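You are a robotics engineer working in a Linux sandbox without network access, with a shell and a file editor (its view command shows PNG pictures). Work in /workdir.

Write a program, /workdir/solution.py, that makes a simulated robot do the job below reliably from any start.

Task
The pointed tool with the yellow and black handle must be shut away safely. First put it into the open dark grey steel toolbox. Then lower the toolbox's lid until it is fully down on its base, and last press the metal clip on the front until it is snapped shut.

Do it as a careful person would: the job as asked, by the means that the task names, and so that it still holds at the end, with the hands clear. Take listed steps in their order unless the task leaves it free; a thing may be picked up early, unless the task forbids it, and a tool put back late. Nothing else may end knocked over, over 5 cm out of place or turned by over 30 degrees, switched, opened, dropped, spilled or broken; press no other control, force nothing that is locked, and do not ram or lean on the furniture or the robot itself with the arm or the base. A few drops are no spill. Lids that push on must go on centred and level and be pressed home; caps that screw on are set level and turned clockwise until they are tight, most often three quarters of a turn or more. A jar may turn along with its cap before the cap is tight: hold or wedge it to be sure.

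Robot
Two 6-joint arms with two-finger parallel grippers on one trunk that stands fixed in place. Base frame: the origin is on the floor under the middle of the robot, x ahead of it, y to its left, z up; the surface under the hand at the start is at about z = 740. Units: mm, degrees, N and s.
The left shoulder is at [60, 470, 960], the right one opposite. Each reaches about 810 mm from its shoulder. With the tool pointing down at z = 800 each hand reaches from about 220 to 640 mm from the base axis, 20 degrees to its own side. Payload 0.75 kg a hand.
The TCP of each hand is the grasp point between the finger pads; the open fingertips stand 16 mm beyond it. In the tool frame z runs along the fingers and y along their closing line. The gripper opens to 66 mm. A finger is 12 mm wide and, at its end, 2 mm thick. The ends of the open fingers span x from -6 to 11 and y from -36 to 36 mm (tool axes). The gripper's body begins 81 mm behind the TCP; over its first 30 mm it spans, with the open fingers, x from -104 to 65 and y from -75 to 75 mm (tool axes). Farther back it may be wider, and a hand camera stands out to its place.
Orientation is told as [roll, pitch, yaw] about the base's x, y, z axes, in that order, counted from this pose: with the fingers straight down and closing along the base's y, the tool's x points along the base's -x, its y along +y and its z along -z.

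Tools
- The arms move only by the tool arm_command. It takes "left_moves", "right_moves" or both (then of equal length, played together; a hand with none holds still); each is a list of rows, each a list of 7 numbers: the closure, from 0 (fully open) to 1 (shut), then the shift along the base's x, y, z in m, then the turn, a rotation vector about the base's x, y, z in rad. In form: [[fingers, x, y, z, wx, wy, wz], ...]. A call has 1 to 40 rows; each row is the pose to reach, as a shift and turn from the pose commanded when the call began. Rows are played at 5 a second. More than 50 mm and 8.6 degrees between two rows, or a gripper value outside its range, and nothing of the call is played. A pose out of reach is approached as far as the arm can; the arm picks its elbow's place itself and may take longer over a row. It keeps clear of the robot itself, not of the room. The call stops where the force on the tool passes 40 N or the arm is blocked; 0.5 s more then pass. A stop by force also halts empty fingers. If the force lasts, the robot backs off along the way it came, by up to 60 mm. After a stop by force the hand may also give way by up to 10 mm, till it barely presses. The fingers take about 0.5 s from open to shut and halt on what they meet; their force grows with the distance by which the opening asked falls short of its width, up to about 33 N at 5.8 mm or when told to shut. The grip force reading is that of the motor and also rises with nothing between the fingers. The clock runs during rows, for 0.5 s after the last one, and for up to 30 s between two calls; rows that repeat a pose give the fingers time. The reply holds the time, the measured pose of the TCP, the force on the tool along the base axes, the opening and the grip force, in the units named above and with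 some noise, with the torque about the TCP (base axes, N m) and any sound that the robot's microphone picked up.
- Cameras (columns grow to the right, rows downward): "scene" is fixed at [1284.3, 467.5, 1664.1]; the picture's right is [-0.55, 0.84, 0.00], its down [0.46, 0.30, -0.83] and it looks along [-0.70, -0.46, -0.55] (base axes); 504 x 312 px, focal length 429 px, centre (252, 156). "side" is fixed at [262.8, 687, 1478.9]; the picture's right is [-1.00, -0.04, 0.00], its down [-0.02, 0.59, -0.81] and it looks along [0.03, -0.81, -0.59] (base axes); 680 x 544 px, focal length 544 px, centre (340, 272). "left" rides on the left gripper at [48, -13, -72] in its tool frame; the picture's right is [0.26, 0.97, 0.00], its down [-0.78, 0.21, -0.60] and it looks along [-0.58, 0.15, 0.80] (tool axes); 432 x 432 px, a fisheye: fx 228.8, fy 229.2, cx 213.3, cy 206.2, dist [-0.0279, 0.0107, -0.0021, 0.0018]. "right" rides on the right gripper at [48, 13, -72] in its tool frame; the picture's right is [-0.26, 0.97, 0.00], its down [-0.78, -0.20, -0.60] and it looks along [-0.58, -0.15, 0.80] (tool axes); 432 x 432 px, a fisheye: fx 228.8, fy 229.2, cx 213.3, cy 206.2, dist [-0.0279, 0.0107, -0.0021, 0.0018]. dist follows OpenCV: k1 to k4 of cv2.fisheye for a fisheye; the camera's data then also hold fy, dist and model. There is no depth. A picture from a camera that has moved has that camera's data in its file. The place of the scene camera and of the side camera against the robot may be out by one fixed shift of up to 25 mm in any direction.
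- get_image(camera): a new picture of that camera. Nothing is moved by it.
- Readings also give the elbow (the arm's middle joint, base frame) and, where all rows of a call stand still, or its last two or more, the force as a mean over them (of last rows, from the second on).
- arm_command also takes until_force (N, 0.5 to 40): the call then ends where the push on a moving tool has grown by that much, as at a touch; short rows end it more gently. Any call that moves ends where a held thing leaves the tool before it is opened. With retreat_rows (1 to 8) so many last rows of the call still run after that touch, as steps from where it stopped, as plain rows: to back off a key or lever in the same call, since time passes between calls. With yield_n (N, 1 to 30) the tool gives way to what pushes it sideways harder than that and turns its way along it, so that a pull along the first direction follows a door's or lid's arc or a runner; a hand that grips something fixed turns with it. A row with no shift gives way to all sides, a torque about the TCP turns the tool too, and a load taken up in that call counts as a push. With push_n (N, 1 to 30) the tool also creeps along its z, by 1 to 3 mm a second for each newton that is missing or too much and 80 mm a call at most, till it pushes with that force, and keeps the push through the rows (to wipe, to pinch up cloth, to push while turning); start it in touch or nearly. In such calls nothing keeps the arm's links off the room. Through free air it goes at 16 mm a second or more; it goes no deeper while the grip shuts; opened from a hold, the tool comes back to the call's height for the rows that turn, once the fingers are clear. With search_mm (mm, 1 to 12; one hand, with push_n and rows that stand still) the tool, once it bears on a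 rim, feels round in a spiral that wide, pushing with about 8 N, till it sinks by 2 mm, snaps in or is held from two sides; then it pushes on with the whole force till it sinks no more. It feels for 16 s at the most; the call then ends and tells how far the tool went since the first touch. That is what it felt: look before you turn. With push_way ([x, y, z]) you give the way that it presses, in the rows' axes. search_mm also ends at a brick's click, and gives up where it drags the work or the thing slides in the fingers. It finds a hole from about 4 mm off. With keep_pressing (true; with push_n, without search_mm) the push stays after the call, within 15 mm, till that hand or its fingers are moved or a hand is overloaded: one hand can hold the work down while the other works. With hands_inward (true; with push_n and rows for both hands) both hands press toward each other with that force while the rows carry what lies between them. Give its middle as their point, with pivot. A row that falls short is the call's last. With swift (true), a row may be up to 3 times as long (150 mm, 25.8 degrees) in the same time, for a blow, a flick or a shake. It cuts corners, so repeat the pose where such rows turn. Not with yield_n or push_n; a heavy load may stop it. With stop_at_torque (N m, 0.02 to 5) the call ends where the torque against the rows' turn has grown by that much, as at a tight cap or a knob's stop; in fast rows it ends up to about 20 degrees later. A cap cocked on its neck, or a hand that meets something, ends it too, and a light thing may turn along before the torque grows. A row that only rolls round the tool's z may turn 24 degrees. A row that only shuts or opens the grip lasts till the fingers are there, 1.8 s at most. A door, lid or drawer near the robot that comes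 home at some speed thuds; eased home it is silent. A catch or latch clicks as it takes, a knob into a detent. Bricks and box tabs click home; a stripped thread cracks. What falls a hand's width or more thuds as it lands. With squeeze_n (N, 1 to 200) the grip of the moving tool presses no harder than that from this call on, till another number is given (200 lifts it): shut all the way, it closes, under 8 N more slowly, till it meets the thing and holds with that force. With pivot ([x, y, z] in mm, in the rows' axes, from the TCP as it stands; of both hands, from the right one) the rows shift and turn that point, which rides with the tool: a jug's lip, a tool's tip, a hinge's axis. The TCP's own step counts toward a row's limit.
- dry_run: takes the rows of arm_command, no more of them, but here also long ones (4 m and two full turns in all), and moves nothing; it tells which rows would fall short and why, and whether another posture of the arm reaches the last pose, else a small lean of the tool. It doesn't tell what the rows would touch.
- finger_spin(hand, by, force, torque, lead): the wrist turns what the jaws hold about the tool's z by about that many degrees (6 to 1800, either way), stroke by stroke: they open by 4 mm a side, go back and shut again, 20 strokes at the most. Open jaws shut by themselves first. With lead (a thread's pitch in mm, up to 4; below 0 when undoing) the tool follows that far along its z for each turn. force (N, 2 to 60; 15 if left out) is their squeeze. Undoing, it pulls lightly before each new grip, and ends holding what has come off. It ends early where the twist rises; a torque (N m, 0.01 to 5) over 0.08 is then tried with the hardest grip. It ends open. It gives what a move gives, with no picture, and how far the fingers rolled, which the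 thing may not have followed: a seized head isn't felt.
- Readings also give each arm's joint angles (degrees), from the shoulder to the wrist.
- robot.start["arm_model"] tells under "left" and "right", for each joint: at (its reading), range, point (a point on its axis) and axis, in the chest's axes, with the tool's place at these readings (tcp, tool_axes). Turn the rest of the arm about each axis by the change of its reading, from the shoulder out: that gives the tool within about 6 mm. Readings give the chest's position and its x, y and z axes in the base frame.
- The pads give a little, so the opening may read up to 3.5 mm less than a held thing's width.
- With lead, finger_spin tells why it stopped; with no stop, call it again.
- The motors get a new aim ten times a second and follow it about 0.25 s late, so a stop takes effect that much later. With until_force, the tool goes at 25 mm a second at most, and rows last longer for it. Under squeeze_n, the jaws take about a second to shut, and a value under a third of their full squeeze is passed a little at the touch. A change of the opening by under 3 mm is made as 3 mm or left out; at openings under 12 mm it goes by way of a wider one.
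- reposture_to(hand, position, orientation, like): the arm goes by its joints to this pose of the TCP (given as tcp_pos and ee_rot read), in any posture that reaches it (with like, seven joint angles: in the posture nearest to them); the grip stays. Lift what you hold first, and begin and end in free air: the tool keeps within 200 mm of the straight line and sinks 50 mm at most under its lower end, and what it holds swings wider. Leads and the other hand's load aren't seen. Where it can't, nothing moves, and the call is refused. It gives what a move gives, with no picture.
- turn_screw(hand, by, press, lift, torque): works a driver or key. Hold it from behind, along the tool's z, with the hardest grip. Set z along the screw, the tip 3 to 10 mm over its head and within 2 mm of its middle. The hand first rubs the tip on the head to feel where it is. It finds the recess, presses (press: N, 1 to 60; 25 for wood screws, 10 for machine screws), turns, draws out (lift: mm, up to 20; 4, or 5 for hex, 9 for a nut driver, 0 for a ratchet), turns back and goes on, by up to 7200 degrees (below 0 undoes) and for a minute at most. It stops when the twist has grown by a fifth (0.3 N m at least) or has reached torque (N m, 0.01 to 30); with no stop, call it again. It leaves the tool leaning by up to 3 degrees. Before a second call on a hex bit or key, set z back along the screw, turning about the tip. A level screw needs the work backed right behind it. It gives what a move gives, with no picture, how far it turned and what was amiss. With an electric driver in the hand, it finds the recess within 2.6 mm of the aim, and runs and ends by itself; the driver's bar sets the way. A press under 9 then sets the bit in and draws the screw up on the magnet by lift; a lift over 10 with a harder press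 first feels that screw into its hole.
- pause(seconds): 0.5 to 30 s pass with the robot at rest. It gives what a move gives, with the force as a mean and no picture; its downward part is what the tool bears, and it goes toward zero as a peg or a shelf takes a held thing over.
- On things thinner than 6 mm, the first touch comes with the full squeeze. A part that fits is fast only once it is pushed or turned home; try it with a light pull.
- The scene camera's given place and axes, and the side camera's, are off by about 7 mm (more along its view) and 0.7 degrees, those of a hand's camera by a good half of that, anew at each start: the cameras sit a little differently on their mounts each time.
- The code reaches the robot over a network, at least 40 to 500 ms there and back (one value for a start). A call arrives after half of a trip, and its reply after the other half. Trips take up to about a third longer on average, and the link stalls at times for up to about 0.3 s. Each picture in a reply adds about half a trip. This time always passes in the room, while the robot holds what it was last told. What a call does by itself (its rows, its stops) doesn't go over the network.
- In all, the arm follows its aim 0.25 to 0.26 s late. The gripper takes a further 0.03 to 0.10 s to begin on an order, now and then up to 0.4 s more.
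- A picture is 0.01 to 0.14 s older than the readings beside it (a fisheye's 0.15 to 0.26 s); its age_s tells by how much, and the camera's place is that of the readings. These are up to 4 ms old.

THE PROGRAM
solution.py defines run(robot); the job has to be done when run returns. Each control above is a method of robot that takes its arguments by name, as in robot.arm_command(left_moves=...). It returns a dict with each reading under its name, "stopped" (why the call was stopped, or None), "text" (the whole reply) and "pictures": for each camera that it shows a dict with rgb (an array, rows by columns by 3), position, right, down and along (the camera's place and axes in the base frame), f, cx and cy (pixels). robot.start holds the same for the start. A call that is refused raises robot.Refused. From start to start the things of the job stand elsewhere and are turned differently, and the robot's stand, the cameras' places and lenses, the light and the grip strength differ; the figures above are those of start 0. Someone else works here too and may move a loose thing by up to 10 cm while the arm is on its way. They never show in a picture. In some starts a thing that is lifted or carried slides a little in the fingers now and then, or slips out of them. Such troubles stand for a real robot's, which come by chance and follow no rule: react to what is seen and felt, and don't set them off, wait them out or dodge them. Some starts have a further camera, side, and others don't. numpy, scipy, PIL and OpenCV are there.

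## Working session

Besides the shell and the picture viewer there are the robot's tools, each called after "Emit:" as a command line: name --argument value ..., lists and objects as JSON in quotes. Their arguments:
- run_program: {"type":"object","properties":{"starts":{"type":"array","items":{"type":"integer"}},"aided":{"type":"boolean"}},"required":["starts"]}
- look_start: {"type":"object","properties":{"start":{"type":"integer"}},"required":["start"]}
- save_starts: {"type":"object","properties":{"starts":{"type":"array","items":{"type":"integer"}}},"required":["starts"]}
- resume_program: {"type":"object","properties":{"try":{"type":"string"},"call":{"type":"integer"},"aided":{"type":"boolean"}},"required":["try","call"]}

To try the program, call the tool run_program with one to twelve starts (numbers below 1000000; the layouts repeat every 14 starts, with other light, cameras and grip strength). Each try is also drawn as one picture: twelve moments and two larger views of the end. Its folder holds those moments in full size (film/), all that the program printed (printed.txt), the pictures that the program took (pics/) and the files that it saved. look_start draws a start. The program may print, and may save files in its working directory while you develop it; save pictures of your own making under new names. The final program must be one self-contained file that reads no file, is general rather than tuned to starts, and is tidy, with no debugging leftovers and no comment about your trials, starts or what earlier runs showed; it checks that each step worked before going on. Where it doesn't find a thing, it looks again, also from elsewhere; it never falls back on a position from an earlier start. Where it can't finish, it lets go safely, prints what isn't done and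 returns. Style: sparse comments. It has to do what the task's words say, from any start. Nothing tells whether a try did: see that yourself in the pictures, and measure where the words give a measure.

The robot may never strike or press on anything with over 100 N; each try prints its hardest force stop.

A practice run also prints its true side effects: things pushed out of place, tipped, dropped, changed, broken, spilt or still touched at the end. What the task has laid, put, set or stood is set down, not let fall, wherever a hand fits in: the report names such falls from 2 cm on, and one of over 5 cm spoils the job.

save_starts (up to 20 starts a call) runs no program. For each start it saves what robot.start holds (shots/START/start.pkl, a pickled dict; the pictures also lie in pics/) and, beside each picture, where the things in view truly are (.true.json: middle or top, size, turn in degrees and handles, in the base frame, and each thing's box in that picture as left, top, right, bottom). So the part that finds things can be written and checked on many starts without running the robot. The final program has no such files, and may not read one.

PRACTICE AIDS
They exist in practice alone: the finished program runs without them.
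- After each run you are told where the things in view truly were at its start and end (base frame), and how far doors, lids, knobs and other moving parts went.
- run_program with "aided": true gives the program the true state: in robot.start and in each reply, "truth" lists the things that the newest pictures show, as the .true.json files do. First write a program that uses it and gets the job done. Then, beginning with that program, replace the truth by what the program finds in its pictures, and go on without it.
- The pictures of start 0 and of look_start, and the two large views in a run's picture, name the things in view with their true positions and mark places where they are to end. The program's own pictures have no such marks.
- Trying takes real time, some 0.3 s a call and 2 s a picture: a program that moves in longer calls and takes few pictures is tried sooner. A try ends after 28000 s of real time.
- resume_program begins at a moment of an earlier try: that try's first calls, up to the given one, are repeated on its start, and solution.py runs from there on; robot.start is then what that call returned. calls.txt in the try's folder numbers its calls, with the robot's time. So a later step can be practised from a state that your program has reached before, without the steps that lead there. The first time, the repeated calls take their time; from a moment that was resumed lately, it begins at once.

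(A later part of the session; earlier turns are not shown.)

```bash
cd /workdir && ls && cat mk.sh && wc -l src/*.py && cat src/a_geom.py
```

```text
core.py
dbg.py
dev.py
e1.py
e2.py
e3.py
e4.py
e5.py
ed.py
fake.py
lg.sh
lib.py
mk.sh
mont.py
pics
plot.py
pm.py
res.py
runs
shots
sm.sh
solution.py
src
start0
t1.py
t10.py
t11.py
t12.py
t13.py
t14.py
t15.py
t16.py
t17.py
t18.py
t19.py
t2.py
t20.py
t21.py
t22.py
t23.py
t3.py
t4.py
t5.py
t6.py
t7.py
t8.py
t9.py
tab.py
v
x.py
cat src/*.py > solution.py; [ "$1" = dbg ] && cat dbg.py >> solution.py; python3 -c "import ast;ast.parse(open('solution.py').read())"; wc -l solution.py
  174 src/a_geom.py
  345 src/b_view.py
  323 src/c_arm.py
  508 src/d_job.py
 1350 total
import contextlib
import copy
import itertools

import cv2
import numpy as np
from scipy.optimize import least_squares
from scipy.spatial import ConvexHull
from scipy.spatial.transform import Rotation

TABLE = 740.0
AHEAD, LEFT, UP = np.eye(3)
DOWN = np.diag([-1.0, 1.0, -1.0])
rad = np.radians
norm = np.linalg.norm


class Failed(Exception):
    pass


# ---------------------------------------------------------------- geometry

def unit(v):
    return np.asarray(v, float) / norm(v, axis=-1, keepdims=True)


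def rot(v):
    return Rotation.from_rotvec(v).as_matrix()


def rotvec(R):
    return Rotation.from_matrix(R).as_rotvec()


def frame(z, x):
    """Hand orientation with the fingers along z and the camera's side toward x."""
    z = unit(z)
    y = unit(np.cross(z, x))
    return np.column_stack([np.cross(y, z), y, z])


def astride(axis, z):
    """Hand orientation with the camera's side along axis and the fingers about along z."""
    y = unit(np.cross(z, axis))
    return np.column_stack([axis, y, np.cross(axis, y)])


def block(xs, ys, zs):
    return np.array(list(itertools.product(xs, ys, zs)), float)


def faces(corners):
    return np.unique(ConvexHull(corners).equations.round(5), axis=0)


def hidden(points, eye, solids, grow=-1.0):
    """Which points a convex solid hides from the eye."""
    out = np.zeros(len(points), bool)
    for planes in solids:
        a = points @ planes[:, :3].T + planes[:, 3] - grow
        b = planes[:, :3] @ eye + planes[:, 3] - grow
        t = a / np.where(np.abs(a - b) < 1e-9, 1e-9, a - b)
        enter = np.where(a > 0, np.where(b > 0, 2, t), 0).max(1)
        leave = np.where(b > 0, t, 1).min(1)
        out |= enter < leave
    return out


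def hand_parts(gap):
    """Corners of the gripper's convex parts in the tool frame."""
    parts = [block((-32, 26), (-75, 75), (-115, -81)), block((-104, -30), (-28, 28), (-135, -81)),
             block((-35, 35), (-35, 35), (-230, -111))]
    for side in (-1, 1):
        inner = gap / 2
        finger = np.vstack([block((-6, 11), (inner, inner + 2), (16,)),
                            block((-21, 22), (inner + 3, inner + 38), (-48, -81))])
        parts.append(finger * [1, side, 1])
    return parts


# Toolbox frame: origin under its middle, x from the front to the hinge, y to the left, z up.
HALF_X, HALF_Y, RIM, WALL = 105.0, 230.0, 135.0, 4.0
LID_OPEN, LATCH_OPEN = 105.0, 70.0
LID_PROFILE = [(0, 0), (210, 0), (210, 22), (165, 55), (45, 55), (0, 22)]
LATCH_Y, LATCH_HALF = -66.0, 18.0


def on_lid(out, y, up, angle):
    c, s = np.cos(rad(angle)), np.sin(rad(angle))
    return np.array([HALF_X - out * c + up * s, y, RIM + 1 + out * s + up * c])


def on_latch(out, y, front, angle):
    c, s = np.cos(rad(angle)), np.sin(rad(angle))
    return np.array([-HALF_X - 3 - out * s - front * c, LATCH_Y + y, 60 + out * c - front * s])


def loop(corners):
    return list(zip(corners, list(corners[1:]) + [corners[0]]))


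def along_lines(lines, step):
    points, ways = [], []
    for a, b in np.array(lines, float):
        n = max(2, int(norm(b - a) / step))
        points.append(a + (b - a) * ((np.arange(n) + 0.5) / n)[:, None])
        ways.append(np.tile(unit(b - a), (n, 1)))
    return np.vstack(points), np.vstack(ways)


def latch_lines(angle):
    w = LATCH_HALF
    plate = [(on_latch(0, y, 8, angle), on_latch(89, y, 8, angle)) for y in (-w, w)]
    return plate + loop([on_latch(91, y, f, angle) for y, f in ((-w, -2), (w, -2), (w, 18), (-w, 18))])


class Toolbox:
    def __init__(self, origin, yaw, lid=LID_OPEN, latch=LATCH_OPEN):
        self.origin, self.yaw, self.lid, self.latch = np.array(origin, float), yaw, lid, latch
        self.R = rot(UP * yaw)
        self.lid_known = True

    def moved(self, shift, turn=0.0):
        box = copy.copy(self)
        box.origin, box.yaw, box.R = self.origin + shift, self.yaw + turn, rot(UP * (self.yaw + turn))
        return box

    def with_lid(self, angle):
        box = copy.copy(self)
        box.lid = angle
        return box

    def world(self, p):
        return np.asarray(p, float) @ self.R.T + self.origin

    def local(self, p):
        return (np.asarray(p, float) - self.origin) @ self.R

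    def parts(self):
        X, Y, Z = (-HALF_X, HALF_X), (-HALF_Y, HALF_Y), (0, RIM)
        parts = [block(X, Y, (0, WALL))]
        for s in (-1, 1):
            parts.append(block((s * HALF_X, s * (HALF_X - WALL)), Y, Z))
            parts.append(block(X, (s * HALF_Y, s * (HALF_Y - WALL)), Z))
        parts.append(np.array([on_lid(out, y, up, self.lid) for out, up in LID_PROFILE for y in Y]))
        latch = block((0, 94), (-LATCH_HALF, LATCH_HALF), (5, 11))
        return parts + [np.array([on_latch(*p, self.latch) for p in latch])]

    def solids(self):
        return [faces(corners) for corners in self.parts()]

    def obstacles(self):
        base = block((-HALF_X, HALF_X), (-HALF_Y, HALF_Y), (0, RIM))
        handle = [on_lid(*p, self.lid) for p in block((95, 115), (-65, 65), (55, 92))]
        lid, latch = self.parts()[-2:]
        if not self.lid_known:
            lid = np.vstack([self.with_lid(angle).parts()[-2] for angle in np.linspace(0, LID_OPEN, 6)])
        return [faces(self.world(corners)) for corners in (base, handle, lid, latch)]

    def outline(self, eye, step):
        """Points on the edges that show from the eye, and the edges' directions, in the box frame."""
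        X, Y = HALF_X, HALF_Y
        plan = np.array([(-X, -Y), (-X, Y), (X, Y), (X, -Y)])
        lines = [((*p, 0), (*p, RIM)) for p in plan]
        lines += loop([(*p, 0) for p in plan]) + loop([(*p, RIM) for p in plan])
        lines += loop([(*(p - np.sign(p) * WALL), WALL) for p in plan])
        ends = [[on_lid(out, y, up, self.lid) for out, up in LID_PROFILE] for y in (-Y, Y)]
        lines += loop(ends[0]) + loop(ends[1]) + list(zip(*ends))[1:]
        small = loop([(-X, y, z) for y, z in ((-152, 7), (-28, 7), (-28, 27), (-152, 27))])
        small += latch_lines(self.latch)
        points, ways = (np.vstack(v) for v in zip(along_lines(lines, step), along_lines(small, step / 2)))
        shown = ~hidden(points, self.local(eye), self.solids())
        return points[shown], ways[shown]
```

```bash
cd /workdir && cat src/b_view.py
```

```text
# ---------------------------------------------------------------- pictures

def disc(radius):
    return cv2.getStructuringElement(cv2.MORPH_ELLIPSE, (2 * radius + 1,) * 2)


def widened(image, spread):
    return cv2.GaussianBlur(cv2.dilate(image, disc(spread)), (0, 0), 0.7 * spread) if spread else image


class View:
    """A picture with its camera; for a hand camera also the hand's pose and opening."""
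    BINS = 12

    def __init__(self, picture, hand=None, mount=(0, 0, 0)):
        self.rgb = np.asarray(picture["rgb"])
        self.eye = np.array(picture["position"], float)
        self.axes = np.array([picture[k] for k in ("right", "down", "along")], float)
        self.f = np.array([picture["f"], picture.get("fy", picture["f"])])
        self.centre = np.array([picture["cx"], picture["cy"]]) - 0.5
        self.bend = picture["dist"] if picture.get("model") == "fisheye" else None
        self.hand = hand
        if hand is not None:
            self.eye += hand[1] @ mount
        self.size = np.array(self.rgb.shape[1::-1])
        self._edges = {}

    def turn(self, tilt):
        """Turns the hand and its camera about the TCP."""
        p, R, gap = self.hand
        self.eye, self.axes, self.hand = p + tilt @ (self.eye - p), self.axes @ tilt.T, (p, tilt @ R, gap)

    def _stretch(self, angle):
        return 1 + np.polyval([*self.bend[::-1], 0], angle ** 2)

    def pixels(self, points):
        q = (points - self.eye) @ self.axes.T
        if self.bend is None:
            return self.centre + self.f * q[..., :2] / np.maximum(q[..., 2:], 1)
        r = norm(q[..., :2], axis=-1, keepdims=True) + 1e-9
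        angle = np.arctan2(r, q[..., 2:])
        return self.centre + self.f * q[..., :2] / r * angle * self._stretch(angle)

    def rays(self, pixels):
        xy = (np.asarray(pixels, float) - self.centre) / self.f
        r = norm(xy, axis=-1, keepdims=True) + 1e-9
        angle = np.arctan(r) if self.bend is None else r
        if self.bend is not None:
            for _ in range(6):
                angle = r / self._stretch(angle)
        return np.concatenate([xy / r * np.sin(angle), np.cos(angle)], -1) @ self.axes

    def sees(self, points):
        px = self.pixels(points)
        ok = ((px > 2) & (px < self.size - 3)).all(-1)
        if self.hand is not None:
            p, R, gap = self.hand
            ok &= norm((px - self.centre) / self.f, axis=-1) < 0.98
            ok &= ~hidden((points - p) @ R, (self.eye - p) @ R, [faces(c) for c in hand_parts(gap)], 3)
        return ok

    def edges(self, spread=0):
        """Edge strength from 0 to 1 for each direction of the edge's normal."""
        if spread not in self._edges:
            if spread:
                maps = [widened(m, spread) for m in self.edges()]
            else:
                r, g, b = cv2.split(np.log(cv2.GaussianBlur(self.rgb.astype(np.float32), (0, 0), 0.8) + 20))
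                tones = cv2.merge([(r + g + b) / 3, r - g, 0.7 * (g - b)])
                gx, gy = (cv2.Sobel(tones, -1, *d, scale=0.125) for d in ((1, 0), (0, 1)))
                angles = np.arange(self.BINS) * np.pi / self.BINS
                slope = [np.sqrt(cv2.GaussianBlur(((gx * np.cos(a) + gy * np.sin(a)) ** 2).sum(2), (0, 0), 0.7))
                         for a in angles]
                maps = []
                for i, across in enumerate(slope):
                    lengthwise = slope[i - self.BINS // 2]
                    maps.append(np.maximum(across - 1.5 * lengthwise, 0) / (across + 0.025))
            self._edges[spread] = np.array(maps, np.float32)
        return self._edges[spread]

    def trace(self, points, ways):
        """Pixels of edge points, their normals in the picture and the normals' bins."""
        px = self.pixels(points)
        way = self.pixels(points + ways) - px
        angle = np.arctan2(way[..., 0], -way[..., 1])
        bins = np.rint(angle / np.pi * self.BINS).astype(int) % self.BINS
        return px, np.stack([np.cos(angle), np.sin(angle)], -1), bins

    def edge_at(self, px, bins, spread=0):
        at = np.clip(px, 0, self.size - 1.001)
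        x, y = at[..., 0].astype(int), at[..., 1].astype(int)
        u, v = at[..., 0] - x, at[..., 1] - y
        m = self.edges(spread)
        value = ((m[bins, y, x] * (1 - u) + m[bins, y, x + 1] * u) * (1 - v)
                 + (m[bins, y + 1, x] * (1 - u) + m[bins, y + 1, x + 1] * u) * v)
        return value * (at == px).all(-1)

    def match(self, points, ways, spread=0):
        px, _, bins = self.trace(points, ways)
        return self.edge_at(px, bins, spread).mean(-1)


# ---------------------------------------------------------------- finding the toolbox

CELL = 5.0


def displaced(points, ways, pivot, move):
    """Turns by move[3:] about the pivot and shifts by move[:3]; move may be a batch."""
    R = np.swapaxes(rot(move[..., 3:]), -1, -2)
    return (points - pivot) @ R + pivot + move[..., None, :3], ways @ R


def shown_edges(view, box, pivot, move, step):
    back = rot(-move[3:])
    points, ways = box.outline(back @ (view.eye - pivot - move[:3]) + pivot, step)
    points, ways = box.world(points), ways @ box.R.T
    ok = view.sees(displaced(points, ways, pivot, move)[0])
    return points[ok], ways[ok]


def snap(view, points, ways, pivot, move, sigma):
    """Pulls the model's edges onto the picture's."""
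    for reach in (6, 4, 3, 2, 2):
        px, normals, bins = view.trace(*displaced(points, ways, pivot, move))
        steps = np.arange(-reach, reach + 0.1, 0.5)
        found = view.edge_at(px[:, None] + normals[:, None] * steps[:, None], bins[:, None])
        weight = found ** 4 * np.exp(-(steps / reach) ** 2)
        near = np.abs(steps - steps[weight.argmax(1)][:, None]) <= 1.5
        offset = (weight * near) @ steps / ((weight * near).sum(1) + 1e-9)
        trust = (found * near).max(1) ** 2
        nudged = view.pixels(displaced(points, ways, pivot, move + 0.01 * np.diag(sigma))[0])
        J = (((nudged - px) * normals).sum(-1) / 0.01).T
        change = np.zeros(6)
        for _ in range(5):
            w = trust / (1 + ((offset - J @ change) / (0.3 * reach)) ** 2) ** 2 / 2
            change = np.linalg.solve(J.T * w @ J + np.eye(6), J.T * w @ offset - move / sigma)
        move = move + change * sigma
    return move


def fit_box(view, box, pivot, sigma, samples):
    """The displacement, within about sigma, that lays the box model on the picture, and its score."""
    random = np.random.default_rng(0)
    points, ways = shown_edges(view, box, pivot, np.zeros(6), 20)
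    if len(points) < 25:
        return np.zeros(6), 0.0
    moves = np.zeros((1, 6))
    if samples:
        for spread, width, keep in ((6, 1.0, 100), (4, 0.3, 60), (2, 0.15, 40)):
            moves = moves[np.arange(samples) % len(moves)] + random.normal(size=(samples, 6)) * sigma * width
            score = view.match(*displaced(points, ways, pivot, moves), spread) - 0.002 * ((moves / sigma) ** 2).sum(1)
            moves = moves[np.argsort(-score)[:keep]]
        moves = moves[:36:3]
    points, ways = shown_edges(view, box, pivot, moves[0], 10)
    moves = np.array([snap(view, points, ways, pivot, m, sigma) for m in moves])
    score = view.match(*displaced(points, ways, pivot, moves)) - 0.002 * ((moves / sigma) ** 2).sum(1)
    move = moves[score.argmax()]
    points, ways = shown_edges(view, box, pivot, move, 6)
    move = snap(view, points, ways, pivot, move, sigma)
    return move, view.match(*displaced(points, ways, pivot, move))


def search_box(view, was=None):
    """Score and place of the toolbox: near where it was, or else anywhere ahead of the robot."""
    places = block(np.arange(300, 720, 12), np.arange(-400, 330, 12), (TABLE,))
    yaws, lid, latch = rad(np.arange(-75, 76, 4)), LID_OPEN, LATCH_OPEN
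    if was is not None:
        places = places[norm(places - was.origin, axis=1) < 140]
        yaws, lid, latch = was.yaw + rad(np.arange(-32, 33, 4)), was.lid, was.latch
    guesses = []
    for yaw in yaws:
        box = Toolbox(places.mean(0), yaw, lid, latch)
        points, ways = box.outline(view.eye, 30)
        score = view.match(places[:, None] + points @ box.R.T, ways @ box.R.T, 2)
        guesses.append((score.max(), places[score.argmax()], yaw))
    found = []
    for _, place, yaw in sorted(guesses, key=lambda g: -g[0])[:6]:
        box = Toolbox(place, yaw, lid, latch)
        move, score = fit_box(view, box, place + UP * RIM, np.r_[20, 20, 15, rad([0.8, 0.8, 3])], 300)
        found.append((score, box.moved(move[:3], move[5])))
    return max(found, key=lambda f: f[0])


def refit_box(view, box, doubt):
    """The box as it lies against this hand's readings, the hand's angular error, and the score."""
    move, score = fit_box(view, box, view.hand[0], np.r_[[doubt] * 3, rad([3.5] * 3)], 2500)
    tilt = rot(-move[3:])
    return box.moved(tilt @ move[:3]), tilt, score


def lid_angle(view, box):
    def score(angle):
        return view.match(*shown_edges(view, box.with_lid(angle), box.origin, np.zeros(6), 8), 1)

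    return max([0, *np.arange(15, LID_OPEN + 1, 1.5)], key=score)


def latch_angle(view, box):
    def score(angle):
        points, ways = along_lines(latch_lines(angle), 3)
        points = box.world(points)
        return view.match(points, ways @ box.R.T, 1)

    return max(np.arange(0.0, 90, 2), key=score)


def floor_room(view, box):
    """For each cell of the box's floor, the signed distance to the things that lie there."""
    xs, ys = np.arange(-HALF_X, HALF_X, CELL), np.arange(-HALF_Y, HALF_Y, CELL)
    cells = block(xs + CELL / 2, ys + CELL / 2, (WALL + 2,))
    shown = view.sees(box.world(cells)) & ~hidden(cells, box.local(view.eye), box.solids(), 1.5)
    px = np.clip(np.rint(view.pixels(box.world(cells))), 0, view.size - 1).astype(int)
    tone = np.log(cv2.GaussianBlur(view.rgb.astype(np.float32), (0, 0), 1.0)[px[:, 1], px[:, 0]] + 20)
    tone = np.column_stack([tone.mean(1), tone - tone.mean(1, keepdims=True)])
    tone -= np.median(tone[shown], axis=0) if shown.any() else 0
    taken = shown & ((tone[:, 0] > 0.55) | (np.ptp(tone[:, 1:], axis=1) > 0.3))
    outside, inside = (cv2.distanceTransform(np.uint8(m).reshape(len(xs), -1), cv2.DIST_L2, 5) for m in (~taken, taken))
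    room = (outside - inside) * CELL
    return np.where(shown.reshape(room.shape), room, np.minimum(room, 16))


# ---------------------------------------------------------------- finding the fingers

FINGER_EDGES = np.array([[(6.4, 0.3, 16), (-0.6, 0.3, 16)], [(-0.6, 0.3, 16), (-21.6, 5.6, -45.6)],
                         [(8.6, 3, 15.5), (18.1, 22.5, -30.8)], [(0.3, 2.6, -8.3), (-16.1, 7, -55.4)]])
FINGER_HOLES = block((12.7, 0.8, -11.1), (7.9,), (-62.3,))


def fit_mount(view):
    """How far the hand's camera sits off its given place (tool axes), from the open fingers, and the score."""
    p, R, gap = view.hand
    edges, holes = (np.vstack([(part + LEFT * gap / 2) * [1, side, 1] for side in (1, -1)]) @ R.T + p
                    for part in (FINGER_EDGES, FINGER_HOLES))
    points, ways = along_lines(edges, 3)
    grey = np.log(view.rgb.astype(np.float32).mean(2) + 10)
    filled = cv2.morphologyEx(cv2.GaussianBlur(grey, (0, 0), 1.2), cv2.MORPH_CLOSE, disc(6))
    dark = cv2.GaussianBlur(filled - grey, (0, 0), 1.5).clip(0)
    dark /= dark + 0.25
    sigma = np.r_[5, 5, 5, rad([0.25] * 3)]
    random, moves = np.random.default_rng(0), np.zeros((1, 6))
    for spread, width, samples, keep in ((4, 1, 4000, 100), (2, 0.2, 2000, 50), (1, 0.08, 1000, 20), (0, 0.04, 500, 1)):
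        moves = moves[np.arange(samples) % len(moves)] + random.normal(size=(samples, 6)) * sigma * width
        px = np.float32(view.pixels(displaced(holes, holes, view.eye, moves)[0]))
        score = (view.match(*displaced(points, 0.3 * ways, view.eye, moves), spread)
                 + 0.7 * cv2.remap(widened(dark, spread), px, None, cv2.INTER_LINEAR).mean(1)
                 - 0.003 * ((moves / sigma) ** 2).sum(1))
        moves = moves[np.argsort(-score)[:keep]]
    return -moves[0, :3] @ R, score.max()


# ---------------------------------------------------------------- finding the tool

HANDLE_RADIUS, CAP_LENGTH, CAP_SPAN, TIP = 11.5, 18.0, 72.0, 105.0


def yellow_spots(view):
    """Direction and solid angle of each yellow patch."""
    r, g, b = cv2.split(cv2.GaussianBlur(view.rgb.astype(np.float32), (0, 0), 0.7))
    yellow = (np.minimum(r, g) - b - 0.5 * np.abs(r - g)) / (np.maximum(r, g) + 15)
    count, labels, stats, _ = cv2.connectedComponentsWithStats((yellow > 0.19).astype(np.uint8))
    spots = []
    for i in np.flatnonzero(stats[1:, cv2.CC_STAT_AREA] >= 6) + 1:
        ys, xs = np.nonzero(labels == i)
        peak = np.percentile(yellow[ys, xs], 85)
        if peak > 0.26:
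            px = np.column_stack([xs, ys])[yellow[ys, xs] > 0.5 * peak]
            rays = view.rays(px)
            areas = norm(np.cross(view.rays(px + [1, 0]) - rays, view.rays(px + [0, 1]) - rays), axis=1)
            spots.append((unit(areas @ rays), areas.sum()))
    return spots


def cap_look(eye, centre, outward):
    """Direction and solid angle that a cap of the handle shows."""
    across = frame(outward, outward[[1, 2, 0]] * [1, -1, 2] + 0.1)[:, :2]
    turn = np.linspace(0, 2 * np.pi, 32, endpoint=False)
    ring = np.column_stack([np.cos(turn), np.sin(turn)]) @ across.T
    points = centre + np.vstack([ring * HANDLE_RADIUS, outward * CAP_LENGTH / 2]) - eye
    facing = np.vstack([ring * 2 * CAP_LENGTH / len(turn), outward * HANDLE_RADIUS]) * np.pi * HANDLE_RADIUS
    areas = np.maximum(-(facing * points).sum(1), 0) / norm(points, axis=1) ** 3 + 1e-12
    return unit(areas @ unit(points)), areas.sum()


def lying(height, doubt):
    return lambda middle, axis: [(middle[2] - height) / doubt, axis[2] / 0.08]


def near(place, way, doubt, turn):
    return lambda middle, axis: [*(middle - place) / doubt, *np.cross(axis, way) / rad(turn)]


def held(hand, place, way):
    p, R = hand
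    return lambda middle, axis: [*((middle - p) @ R - place) / [20, 1.5, 8], *np.cross(axis @ R, way) / rad([2, 15, 2])]


def find_tool(view, prior):
    """The handle that best fits the picture and the prior, as (middle, direction to the tip, cost), or None."""
    grey = cv2.GaussianBlur(view.rgb.astype(np.float32).max(2), (0, 0), 0.7)
    pixel = 1 / view.f[0]
    spots = [(ray, area, view.eye + ray * np.sqrt(430 / area)) for ray, area in yellow_spots(view)]
    best = None
    for pair in itertools.combinations(spots, 2):
        (ray0, area0, at0), (ray1, area1, at1) = pair
        depth = CAP_SPAN / norm(ray0 - ray1)
        if not (0.06 < area0 / area1 < 16 and 0.3 < norm((at0 + at1) / 2 - view.eye) / depth < 2.5):
            continue
        slack = 0.6 * pixel + 0.6 / depth
        spread = 0.07 + 1.2 * pixel / np.sqrt(min(area0, area1))

        def misfit(x):
            axis = unit(x[3:])
            out = [[10 * (norm(x[3:]) - 1)], prior(x[:3], axis)]
            for (ray, area, _), side in zip(pair, (-1, 1)):
                seen, size = cap_look(view.eye, x[:3] + side * axis * CAP_SPAN / 2, side * axis)
                lack = np.log((np.sqrt(size) + pixel) ** 2 / area) / spread
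                # Glare or a finger may take away part of a cap.
                out += [(seen - ray) / slack, [min(lack, np.arcsinh(lack))]]
            return np.concatenate(out)

        way = unit(ray1 - ray0) if norm(at1 - at0) > 130 else unit(at1 - at0)
        fit = least_squares(misfit, np.r_[(at0 + at1) / 2, way], x_scale=[20, 20, 20, 0.3, 0.3, 0.3], max_nfev=25)
        middle, axis = fit.x[:3], unit(fit.x[3:])
        facing = np.cross(axis, unit(np.cross(view.eye - middle, axis))) * HANDLE_RADIUS
        line = view.pixels(middle + facing + np.array([-36, 36, -16, -8, 0, 8, 16])[:, None] * axis)
        tone = grey[tuple(np.clip(np.rint(line), 0, view.size - 1).astype(int).T[::-1])]
        dark = np.median(tone[2:]) / tone[:2].max()
        cost = 2 * fit.cost + (max(dark - 0.45, 0) / 0.08) ** 2
        if cost < (best[2] if best else 16):
            best = middle, axis * shaft_side(view, middle, axis), cost
    return best


def shaft_side(view, middle, axis):
    """1 if the shaft leaves the handle along axis, -1 if against it."""
    across = unit(np.cross(axis, middle - view.eye))
    scores = []
    for side in (1, -1):
        line = middle + side * np.linspace(52, 84, 12)[:, None] * axis
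        scores.append(max(view.match(np.vstack([line + (s - 3) * across, line + (s + 3) * across]), axis)
                          for s in np.arange(-3, 3.1)))
    return 1 if scores[0] >= scores[1] else -1
```

```bash
cd /workdir && cat src/c_arm.py
```

```text
# ---------------------------------------------------------------- the arms

CAMERA_BODY = block((20, 66), (-35, 35), (-112, -58))
TABLE_TOP = faces(block((-900, 1500), (-1500, 1500), (0, TABLE)))
PLATFORM = faces(block((-400, 185), (-700, 700), (0, 835)))


def skin(gap):
    """Points all over the hand, in the tool frame."""
    parts = hand_parts(gap) + [CAMERA_BODY]
    lines = [pair for corners in parts for pair in itertools.combinations(corners, 2)]
    return np.vstack(parts + [along_lines(lines, 28)[0]])


def clearance(points, solids):
    return min((points @ planes[:, :3].T + planes[:, 3]).max(1).min() for planes in solids)


def over(value, limit, scale):
    return (np.maximum(value - limit, 0) / scale) ** 2


def tip_depth(R, gap):
    """How far the lowest corner of the fingertips lies under the TCP."""
    return -(block((-6, 11), (-gap / 2 - 2, gap / 2 + 2), (16,)) @ R[2]).min()


def backed(pose, by):
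    return pose[0] - by * pose[1][:, 2], pose[1]


def raised(pose, by):
    return pose[0] + by * UP, pose[1]


class Arm:
    JOINTS = [0, 1, 3, 4, 5, 6]

    def __init__(self, robot, name):
        self.robot, self.name = robot, name
        model = robot.start["arm_model"][name]
        chest = np.array(robot.start["chest position"])
        self.zero, self.limits = rad(model["at"])[self.JOINTS], rad(model["range"])[self.JOINTS]
        self.pivots = np.array(model["point"])[self.JOINTS] + chest
        self.axes = unit(np.array(model["axis"])[self.JOINTS])
        self.zero_pose = np.array(model["tcp"]) + chest, frame(model["tool_axes"][2], model["tool_axes"][0])
        self.shoulder = self.pivots[1]
        self.side = np.sign(self.shoulder[1])
        self.other = None
        self.box = None  # the toolbox as it lies against this arm's readings
        self.tilt = np.eye(3)  # turns the orientation that is read into the true one
        self.tool = None  # middle and direction of the held tool, in the tool frame
        self.mount, self.mount_score = np.zeros(3), 0.45
        self.wound = np.zeros(3)  # how far the command lies beyond a hand that leans on something
        self.heard = ""
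        self.read(robot.start)
        self.grip = float(np.clip(1 - self.gap / 66, 0, 1))
        view = View(robot.start["pictures"][name])
        self.camera = (view.eye - self.p) @ self.R, view.axes @ self.R

    def read(self, reply):
        self.p = np.array(reply[self.name + "_tcp_pos"], float)
        self.R = Rotation.from_euler("xyz", reply[self.name + "_ee_rot"], degrees=True).as_matrix() @ DOWN
        self.q = rad(reply[self.name + "_joint angles"])[self.JOINTS]
        self.gap = reply[self.name + "_finger_gap"]
        self.force = np.array(reply[self.name + "_contact_force"], float)

    @property
    def pose(self):
        return self.p, self.R

    def forward(self, q):
        R, shift, pivots, axes = np.eye(3), np.zeros(3), [], []
        for pivot, axis, turn in zip(self.pivots, self.axes, rot(self.axes * (q - self.zero)[:, None])):
            pivots.append(R @ pivot + shift)
            axes.append(R @ axis)
            shift, R = shift + R @ (pivot - turn @ pivot), R @ turn
        return R @ self.zero_pose[0] + shift, R @ self.zero_pose[1], np.array(pivots), np.array(axes)

    def stretch(self, pose):
        return norm(backed(pose, 200)[0] - self.shoulder)

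    def posture(self, pose, q=None):
        """Joint angles for a pose, or None."""
        if self.stretch(pose) > 602:
            return None
        q = np.r_[self.q[0], rad([10, 90]), self.q[3:]] if q is None else q
        for _ in range(50):
            p, R, pivots, axes = self.forward(q)
            miss = np.r_[pose[0] - p, 200 * rotvec(pose[1] @ R.T)]
            if norm(miss) < 2:
                if q[4] < 0:
                    q = np.r_[q[:3], q[3] + np.pi, -q[4], q[5] + np.pi]
                q = (q + np.pi) % (2 * np.pi) - np.pi
                fine = (q > self.limits[:, 0] + 0.03).all() and (q < self.limits[:, 1] - 0.03).all() and q[4] > 0.2
                return q if fine else None
            J = np.vstack([np.cross(axes, p - pivots).T, 200 * axes.T])
            step = np.linalg.solve(J.T @ J + 100 * np.eye(6), J.T @ miss)
            q = q + step * min(1, 0.5 / np.abs(step).max())
        return None

    def strain(self, pose):
        """A cost that grows toward the end of the reach and toward the joints' limits."""
        q = self.posture(pose)
        if q is None:
            return np.inf
        room = np.degrees(min((q - self.limits[:, 0]).min(), (self.limits[:, 1] - q).min(), q[4] - 0.2))
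        return over(self.stretch(pose), 500, 25) + over(25, room, 8)

    def solids(self):
        parts = [corners @ self.R.T + self.p for corners in hand_parts(self.gap) + [CAMERA_BODY]]
        joints = self.forward(self.q)[2][[1, 2, 4]]
        cube = block(*[(-30, 30)] * 3)
        parts += [np.vstack([a + cube, b + cube]) for a, b in zip(joints, joints[1:])]
        return [faces(corners) for corners in parts]

    def route(self, pose):
        """Poses that lead to the given one through free air."""
        goal = self.posture(pose)
        if goal is None:
            raise Failed(f"the {self.name} arm cannot reach where it has to go")
        solids = [TABLE_TOP, PLATFORM, *self.box.obstacles(), *self.other.solids()]
        points = skin(66 if self.tool is None else self.gap)
        if self.tool is not None:
            points = np.vstack([points, self.tool[0] + np.linspace(-55, TIP, 9)[:, None] * self.tool[1]])
        shares = np.linspace(0, 1, 17)[1:-1]
        ends = [clearance(points @ R.T + p, solids) for p, R in (self.pose, pose)]
        wanted = np.minimum(45, np.minimum(ends[0] + 150 * shares, ends[1] + 150 * shares[::-1]) - 10)
        turns = [self.forward(self.q + (goal - self.q) * s)[1] for s in shares]
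        inward = unit((self.shoulder - (self.p + pose[0]) / 2) * [1, 1, 0])
        best = -25, None
        for lift, draw in sorted(itertools.product((0, 50, 110, 180, -50), (0, 60, 130, -60)), key=norm):
            poses, q, spare = [], self.q, 0
            for s, R, want in zip(shares, turns, wanted):
                p = self.p + (pose[0] - self.p) * s + np.sin(np.pi * s) ** 0.7 * (lift * UP + draw * inward)
                last, q = q, self.posture((p, R), q)
                if q is None or np.abs(q - last).max() > 0.8:
                    break
                poses.append((p, R))
                spare = min(spare, clearance(points @ R.T + p, solids) - want)
            else:
                if spare > best[0] and np.abs(q - goal).max() < 0.8:
                    best = spare, poses + [pose]
                    if spare == 0:
                        break
        if best[1] is None:
            raise Failed(f"the {self.name} arm finds no free way")
        return best[1]

    def move(self, *poses, grip=None, step=30, rest=2, **options):
        """Goes in straight lines through the poses. Tells whether the call ran to its end.

        Rows are taken from the measured pose, so the lead that the soft joints need is carried over.
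        """
        self.grip = self.grip if grip is None else grip
        way = [self.pose]
        for p, R in poses:
            p0, R0 = way[-1]
            turn = rotvec(R @ R0.T)
            n = int(max(norm(p - p0) / step, norm(turn) / rad(7))) + 1
            way += [(p0 + (p - p0) * i / n, rot(turn * i / n) @ R0) for i in range(1, n + 1)]
        way += [way[-1]] * rest
        for first in range(0, len(way) - 1, 40):
            (p0, R0), *part = way[first:first + 41]
            rows = [[self.grip, *((p - p0) / 1000).tolist(), *rotvec(R @ R0.T).tolist()] for p, R in part]
            reply = self.robot.arm_command(**{self.name + "_moves": rows}, **options)
            self.read(reply)
            self.other.read(reply)
            self.heard += " ".join(line for line in reply["text"].splitlines() if line.startswith("heard"))
            for arm in (self, self.other):
                if arm.tool is not None and arm.gap < 12:
                    arm.tool = None
                    raise Failed("the tool slipped out of the fingers")
            if reply["stopped"]:
                self.wound = self.other.wound = np.zeros(3)
                return False
        return True

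    def settle(self, pose, within=3, tries=3):
        for _ in range(tries):
            if norm(self.p - pose[0]) < within and norm(rotvec(pose[1] @ self.R.T)) < rad(within / 2 + 0.5):
                break
            if not self.move(pose, step=12):
                break

    def go(self, pose, within=4, **options):
        if self.move(pose, **options):
            self.settle(pose, within)
        if norm(self.p - pose[0]) > 25:
            raise Failed(f"the {self.name} arm is held up")

    def travel(self, pose, within=10, grip=None):
        for _ in range(3):
            if not self.move(*self.route(pose), grip=grip, step=36):
                break
            if norm(self.p - pose[0]) < 45:
                return self.go(pose, within) if norm(self.p - pose[0]) > within else None
        raise Failed(f"the {self.name} arm is held up")

    def fingers(self, grip, squeeze=200):
        self.move(grip=grip, rest=6, squeeze_n=squeeze)

    def bear_down(self, force, most):
        """Sinks in short steps till the hand presses with that force. Tells whether it does."""
        lowest = self.p[2] - most
        for _ in range(16):
            step = min(6, 1.5 + (force - self.force[2]) / 2)
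            if self.force[2] > force or self.p[2] < lowest or not self.move(raised(self.pose, -step), step=4):
                break
        return self.force[2] > force

    def lean(self, place, force):
        """Pushes level at a place, by asking for as much more as the arm gives: little outward, much sideways."""
        outward = (self.p - self.shoulder) * [1, 1, 0]
        gives = np.array([0.5 * unit(outward), np.cross(UP, outward) / 340])
        goal = place + gives.T @ gives @ force
        through = self.move((goal - self.wound, self.R), step=140, swift=True)
        self.wound = (goal - self.p) * through
        return through

    def withdraw(self):
        """Lets go of anything but the tool and backs out of where the hand works."""
        if self.wound.any():
            self.move((self.p - 0.7 * self.wound, self.R))
            self.wound = np.zeros(3)
        if self.tool is None and self.grip > 0.4 and self.gap > 14:
            self.fingers(0.2)
        self.move(raised(self.pose, 110) if self.p[2] < TABLE + 120 else backed(self.pose, 80), step=20)

    def look(self):
        picture = self.robot.get_image(camera=self.name)["pictures"][self.name]
        view = View(picture)
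        self.R = rot(rotvec(view.axes.T @ self.camera[1]))
        self.p = view.eye - self.R @ self.camera[0]
        hand = self.p, self.R, self.gap
        if self.gap > 60 and self.mount_score < 0.95:
            mount, score = fit_mount(View(picture, hand))
            if score > self.mount_score:
                self.mount, self.mount_score = mount, score
        return View(picture, hand, self.mount)

    def sight_box(self, doubt=12, lids=None, least=0.33):
        """Looks, and lays this arm's box on the picture. Gives the view, set right, and whether the box fits."""
        view = self.look()
        guesses = map(self.box.with_lid, lids or [self.box.lid])
        box, tilt, score = max((refit_box(view, guess, doubt) for guess in guesses), key=lambda fit: fit[2])
        fits = score > least and abs(box.origin[2] - TABLE) < 30 and norm(rotvec(tilt)) < rad(16)
        if fits:
            self.box, self.tilt = box, tilt
        self.other.box.lid = self.box.lid
        view.turn(self.tilt)
        return view, fits

    def aim(self, p, R):
        """The pose to ask for, so that the hand stands as given in the box frame."""
        return self.box.world(p), self.tilt.T @ self.box.R @ R

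    def shifted(self, *shifts):
        """The present pose, shifted along the box's axes."""
        return [(self.p + self.box.R @ shift, self.R) for shift in shifts]

    def pointing_at(self, target, back, side=None):
        """A pose that aims the fingers at a point from above, leaning as the reach needs."""
        outward = unit((target - self.shoulder) * [1, 1, 0])
        upright = frame(-UP, -outward if side is None else side)
        options = []
        for lean in range(0, 61, 10):
            pose = backed((target, rot(np.cross(outward, UP) * rad(lean)) @ upright), back)
            options.append(((lean / 15) ** 2, [pose], pose))
        return self.choose(options, "where it has to go")

    def easiest(self, options):
        """Of options (cost, poses, choice), the least sum of cost and strain, and its choice."""
        best = np.inf, None
        for cost, poses, choice in sorted(options, key=lambda option: option[0]):
            if cost + over(max(map(self.stretch, poses)), 500, 25) < best[0]:
                cost += max(map(self.strain, poses))
                if cost < best[0]:
                    best = cost, choice
        return best

    def choose(self, options, what):
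        choice = self.easiest(options)[1]
        if choice is None:
            raise Failed(f"the {self.name} arm cannot reach {what}")
        return choice

    def hold(self, middle, axis):
        self.tool = (middle - self.p) @ self.R * [1, 0, 1], unit(axis @ self.R * [1, 0, 1])

    def check_hold(self):
        """Measures how the tool lies in the fingers."""
        view = self.look()
        seen = find_tool(view, held(self.pose, *self.tool))
        if seen is not None:
            self.hold(seen[0], seen[1] * np.sign(seen[1] @ self.R @ self.tool[1]))

    def grasp(self, middle, axis):
        self.fingers(1.0)
        if not 16 < self.gap < 27:
            self.fingers(0.2)
            raise Failed(f"the {self.name} hand missed the tool")
        self.hold(middle, axis)

    def release(self, grip):
        self.tool = None
        self.fingers(grip)

    def laying(self, way, roll=0, pitch=0):
        """The hand's orientation, from above, in which the held tool points this level way."""
        return rot(way * rad(roll)) @ astride(way, -UP) @ rot(LEFT * rad(pitch)) @ astride(self.tool[1], UP).T

    def lay(self, pose):
        """Lowers the tool from just above the pose, lets go and lifts the fingers off it."""
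        for _ in range(3):
            if self.force[2] > 11 or self.p[2] < pose[0][2] + 5 or not self.move(pose, step=5):
                break
        if self.p[2] > pose[0][2] + 18:
            raise Failed("something is in the way of the tool")
        self.release(0.45)
        self.move(raised(self.pose, 35), step=10, rest=0)
```

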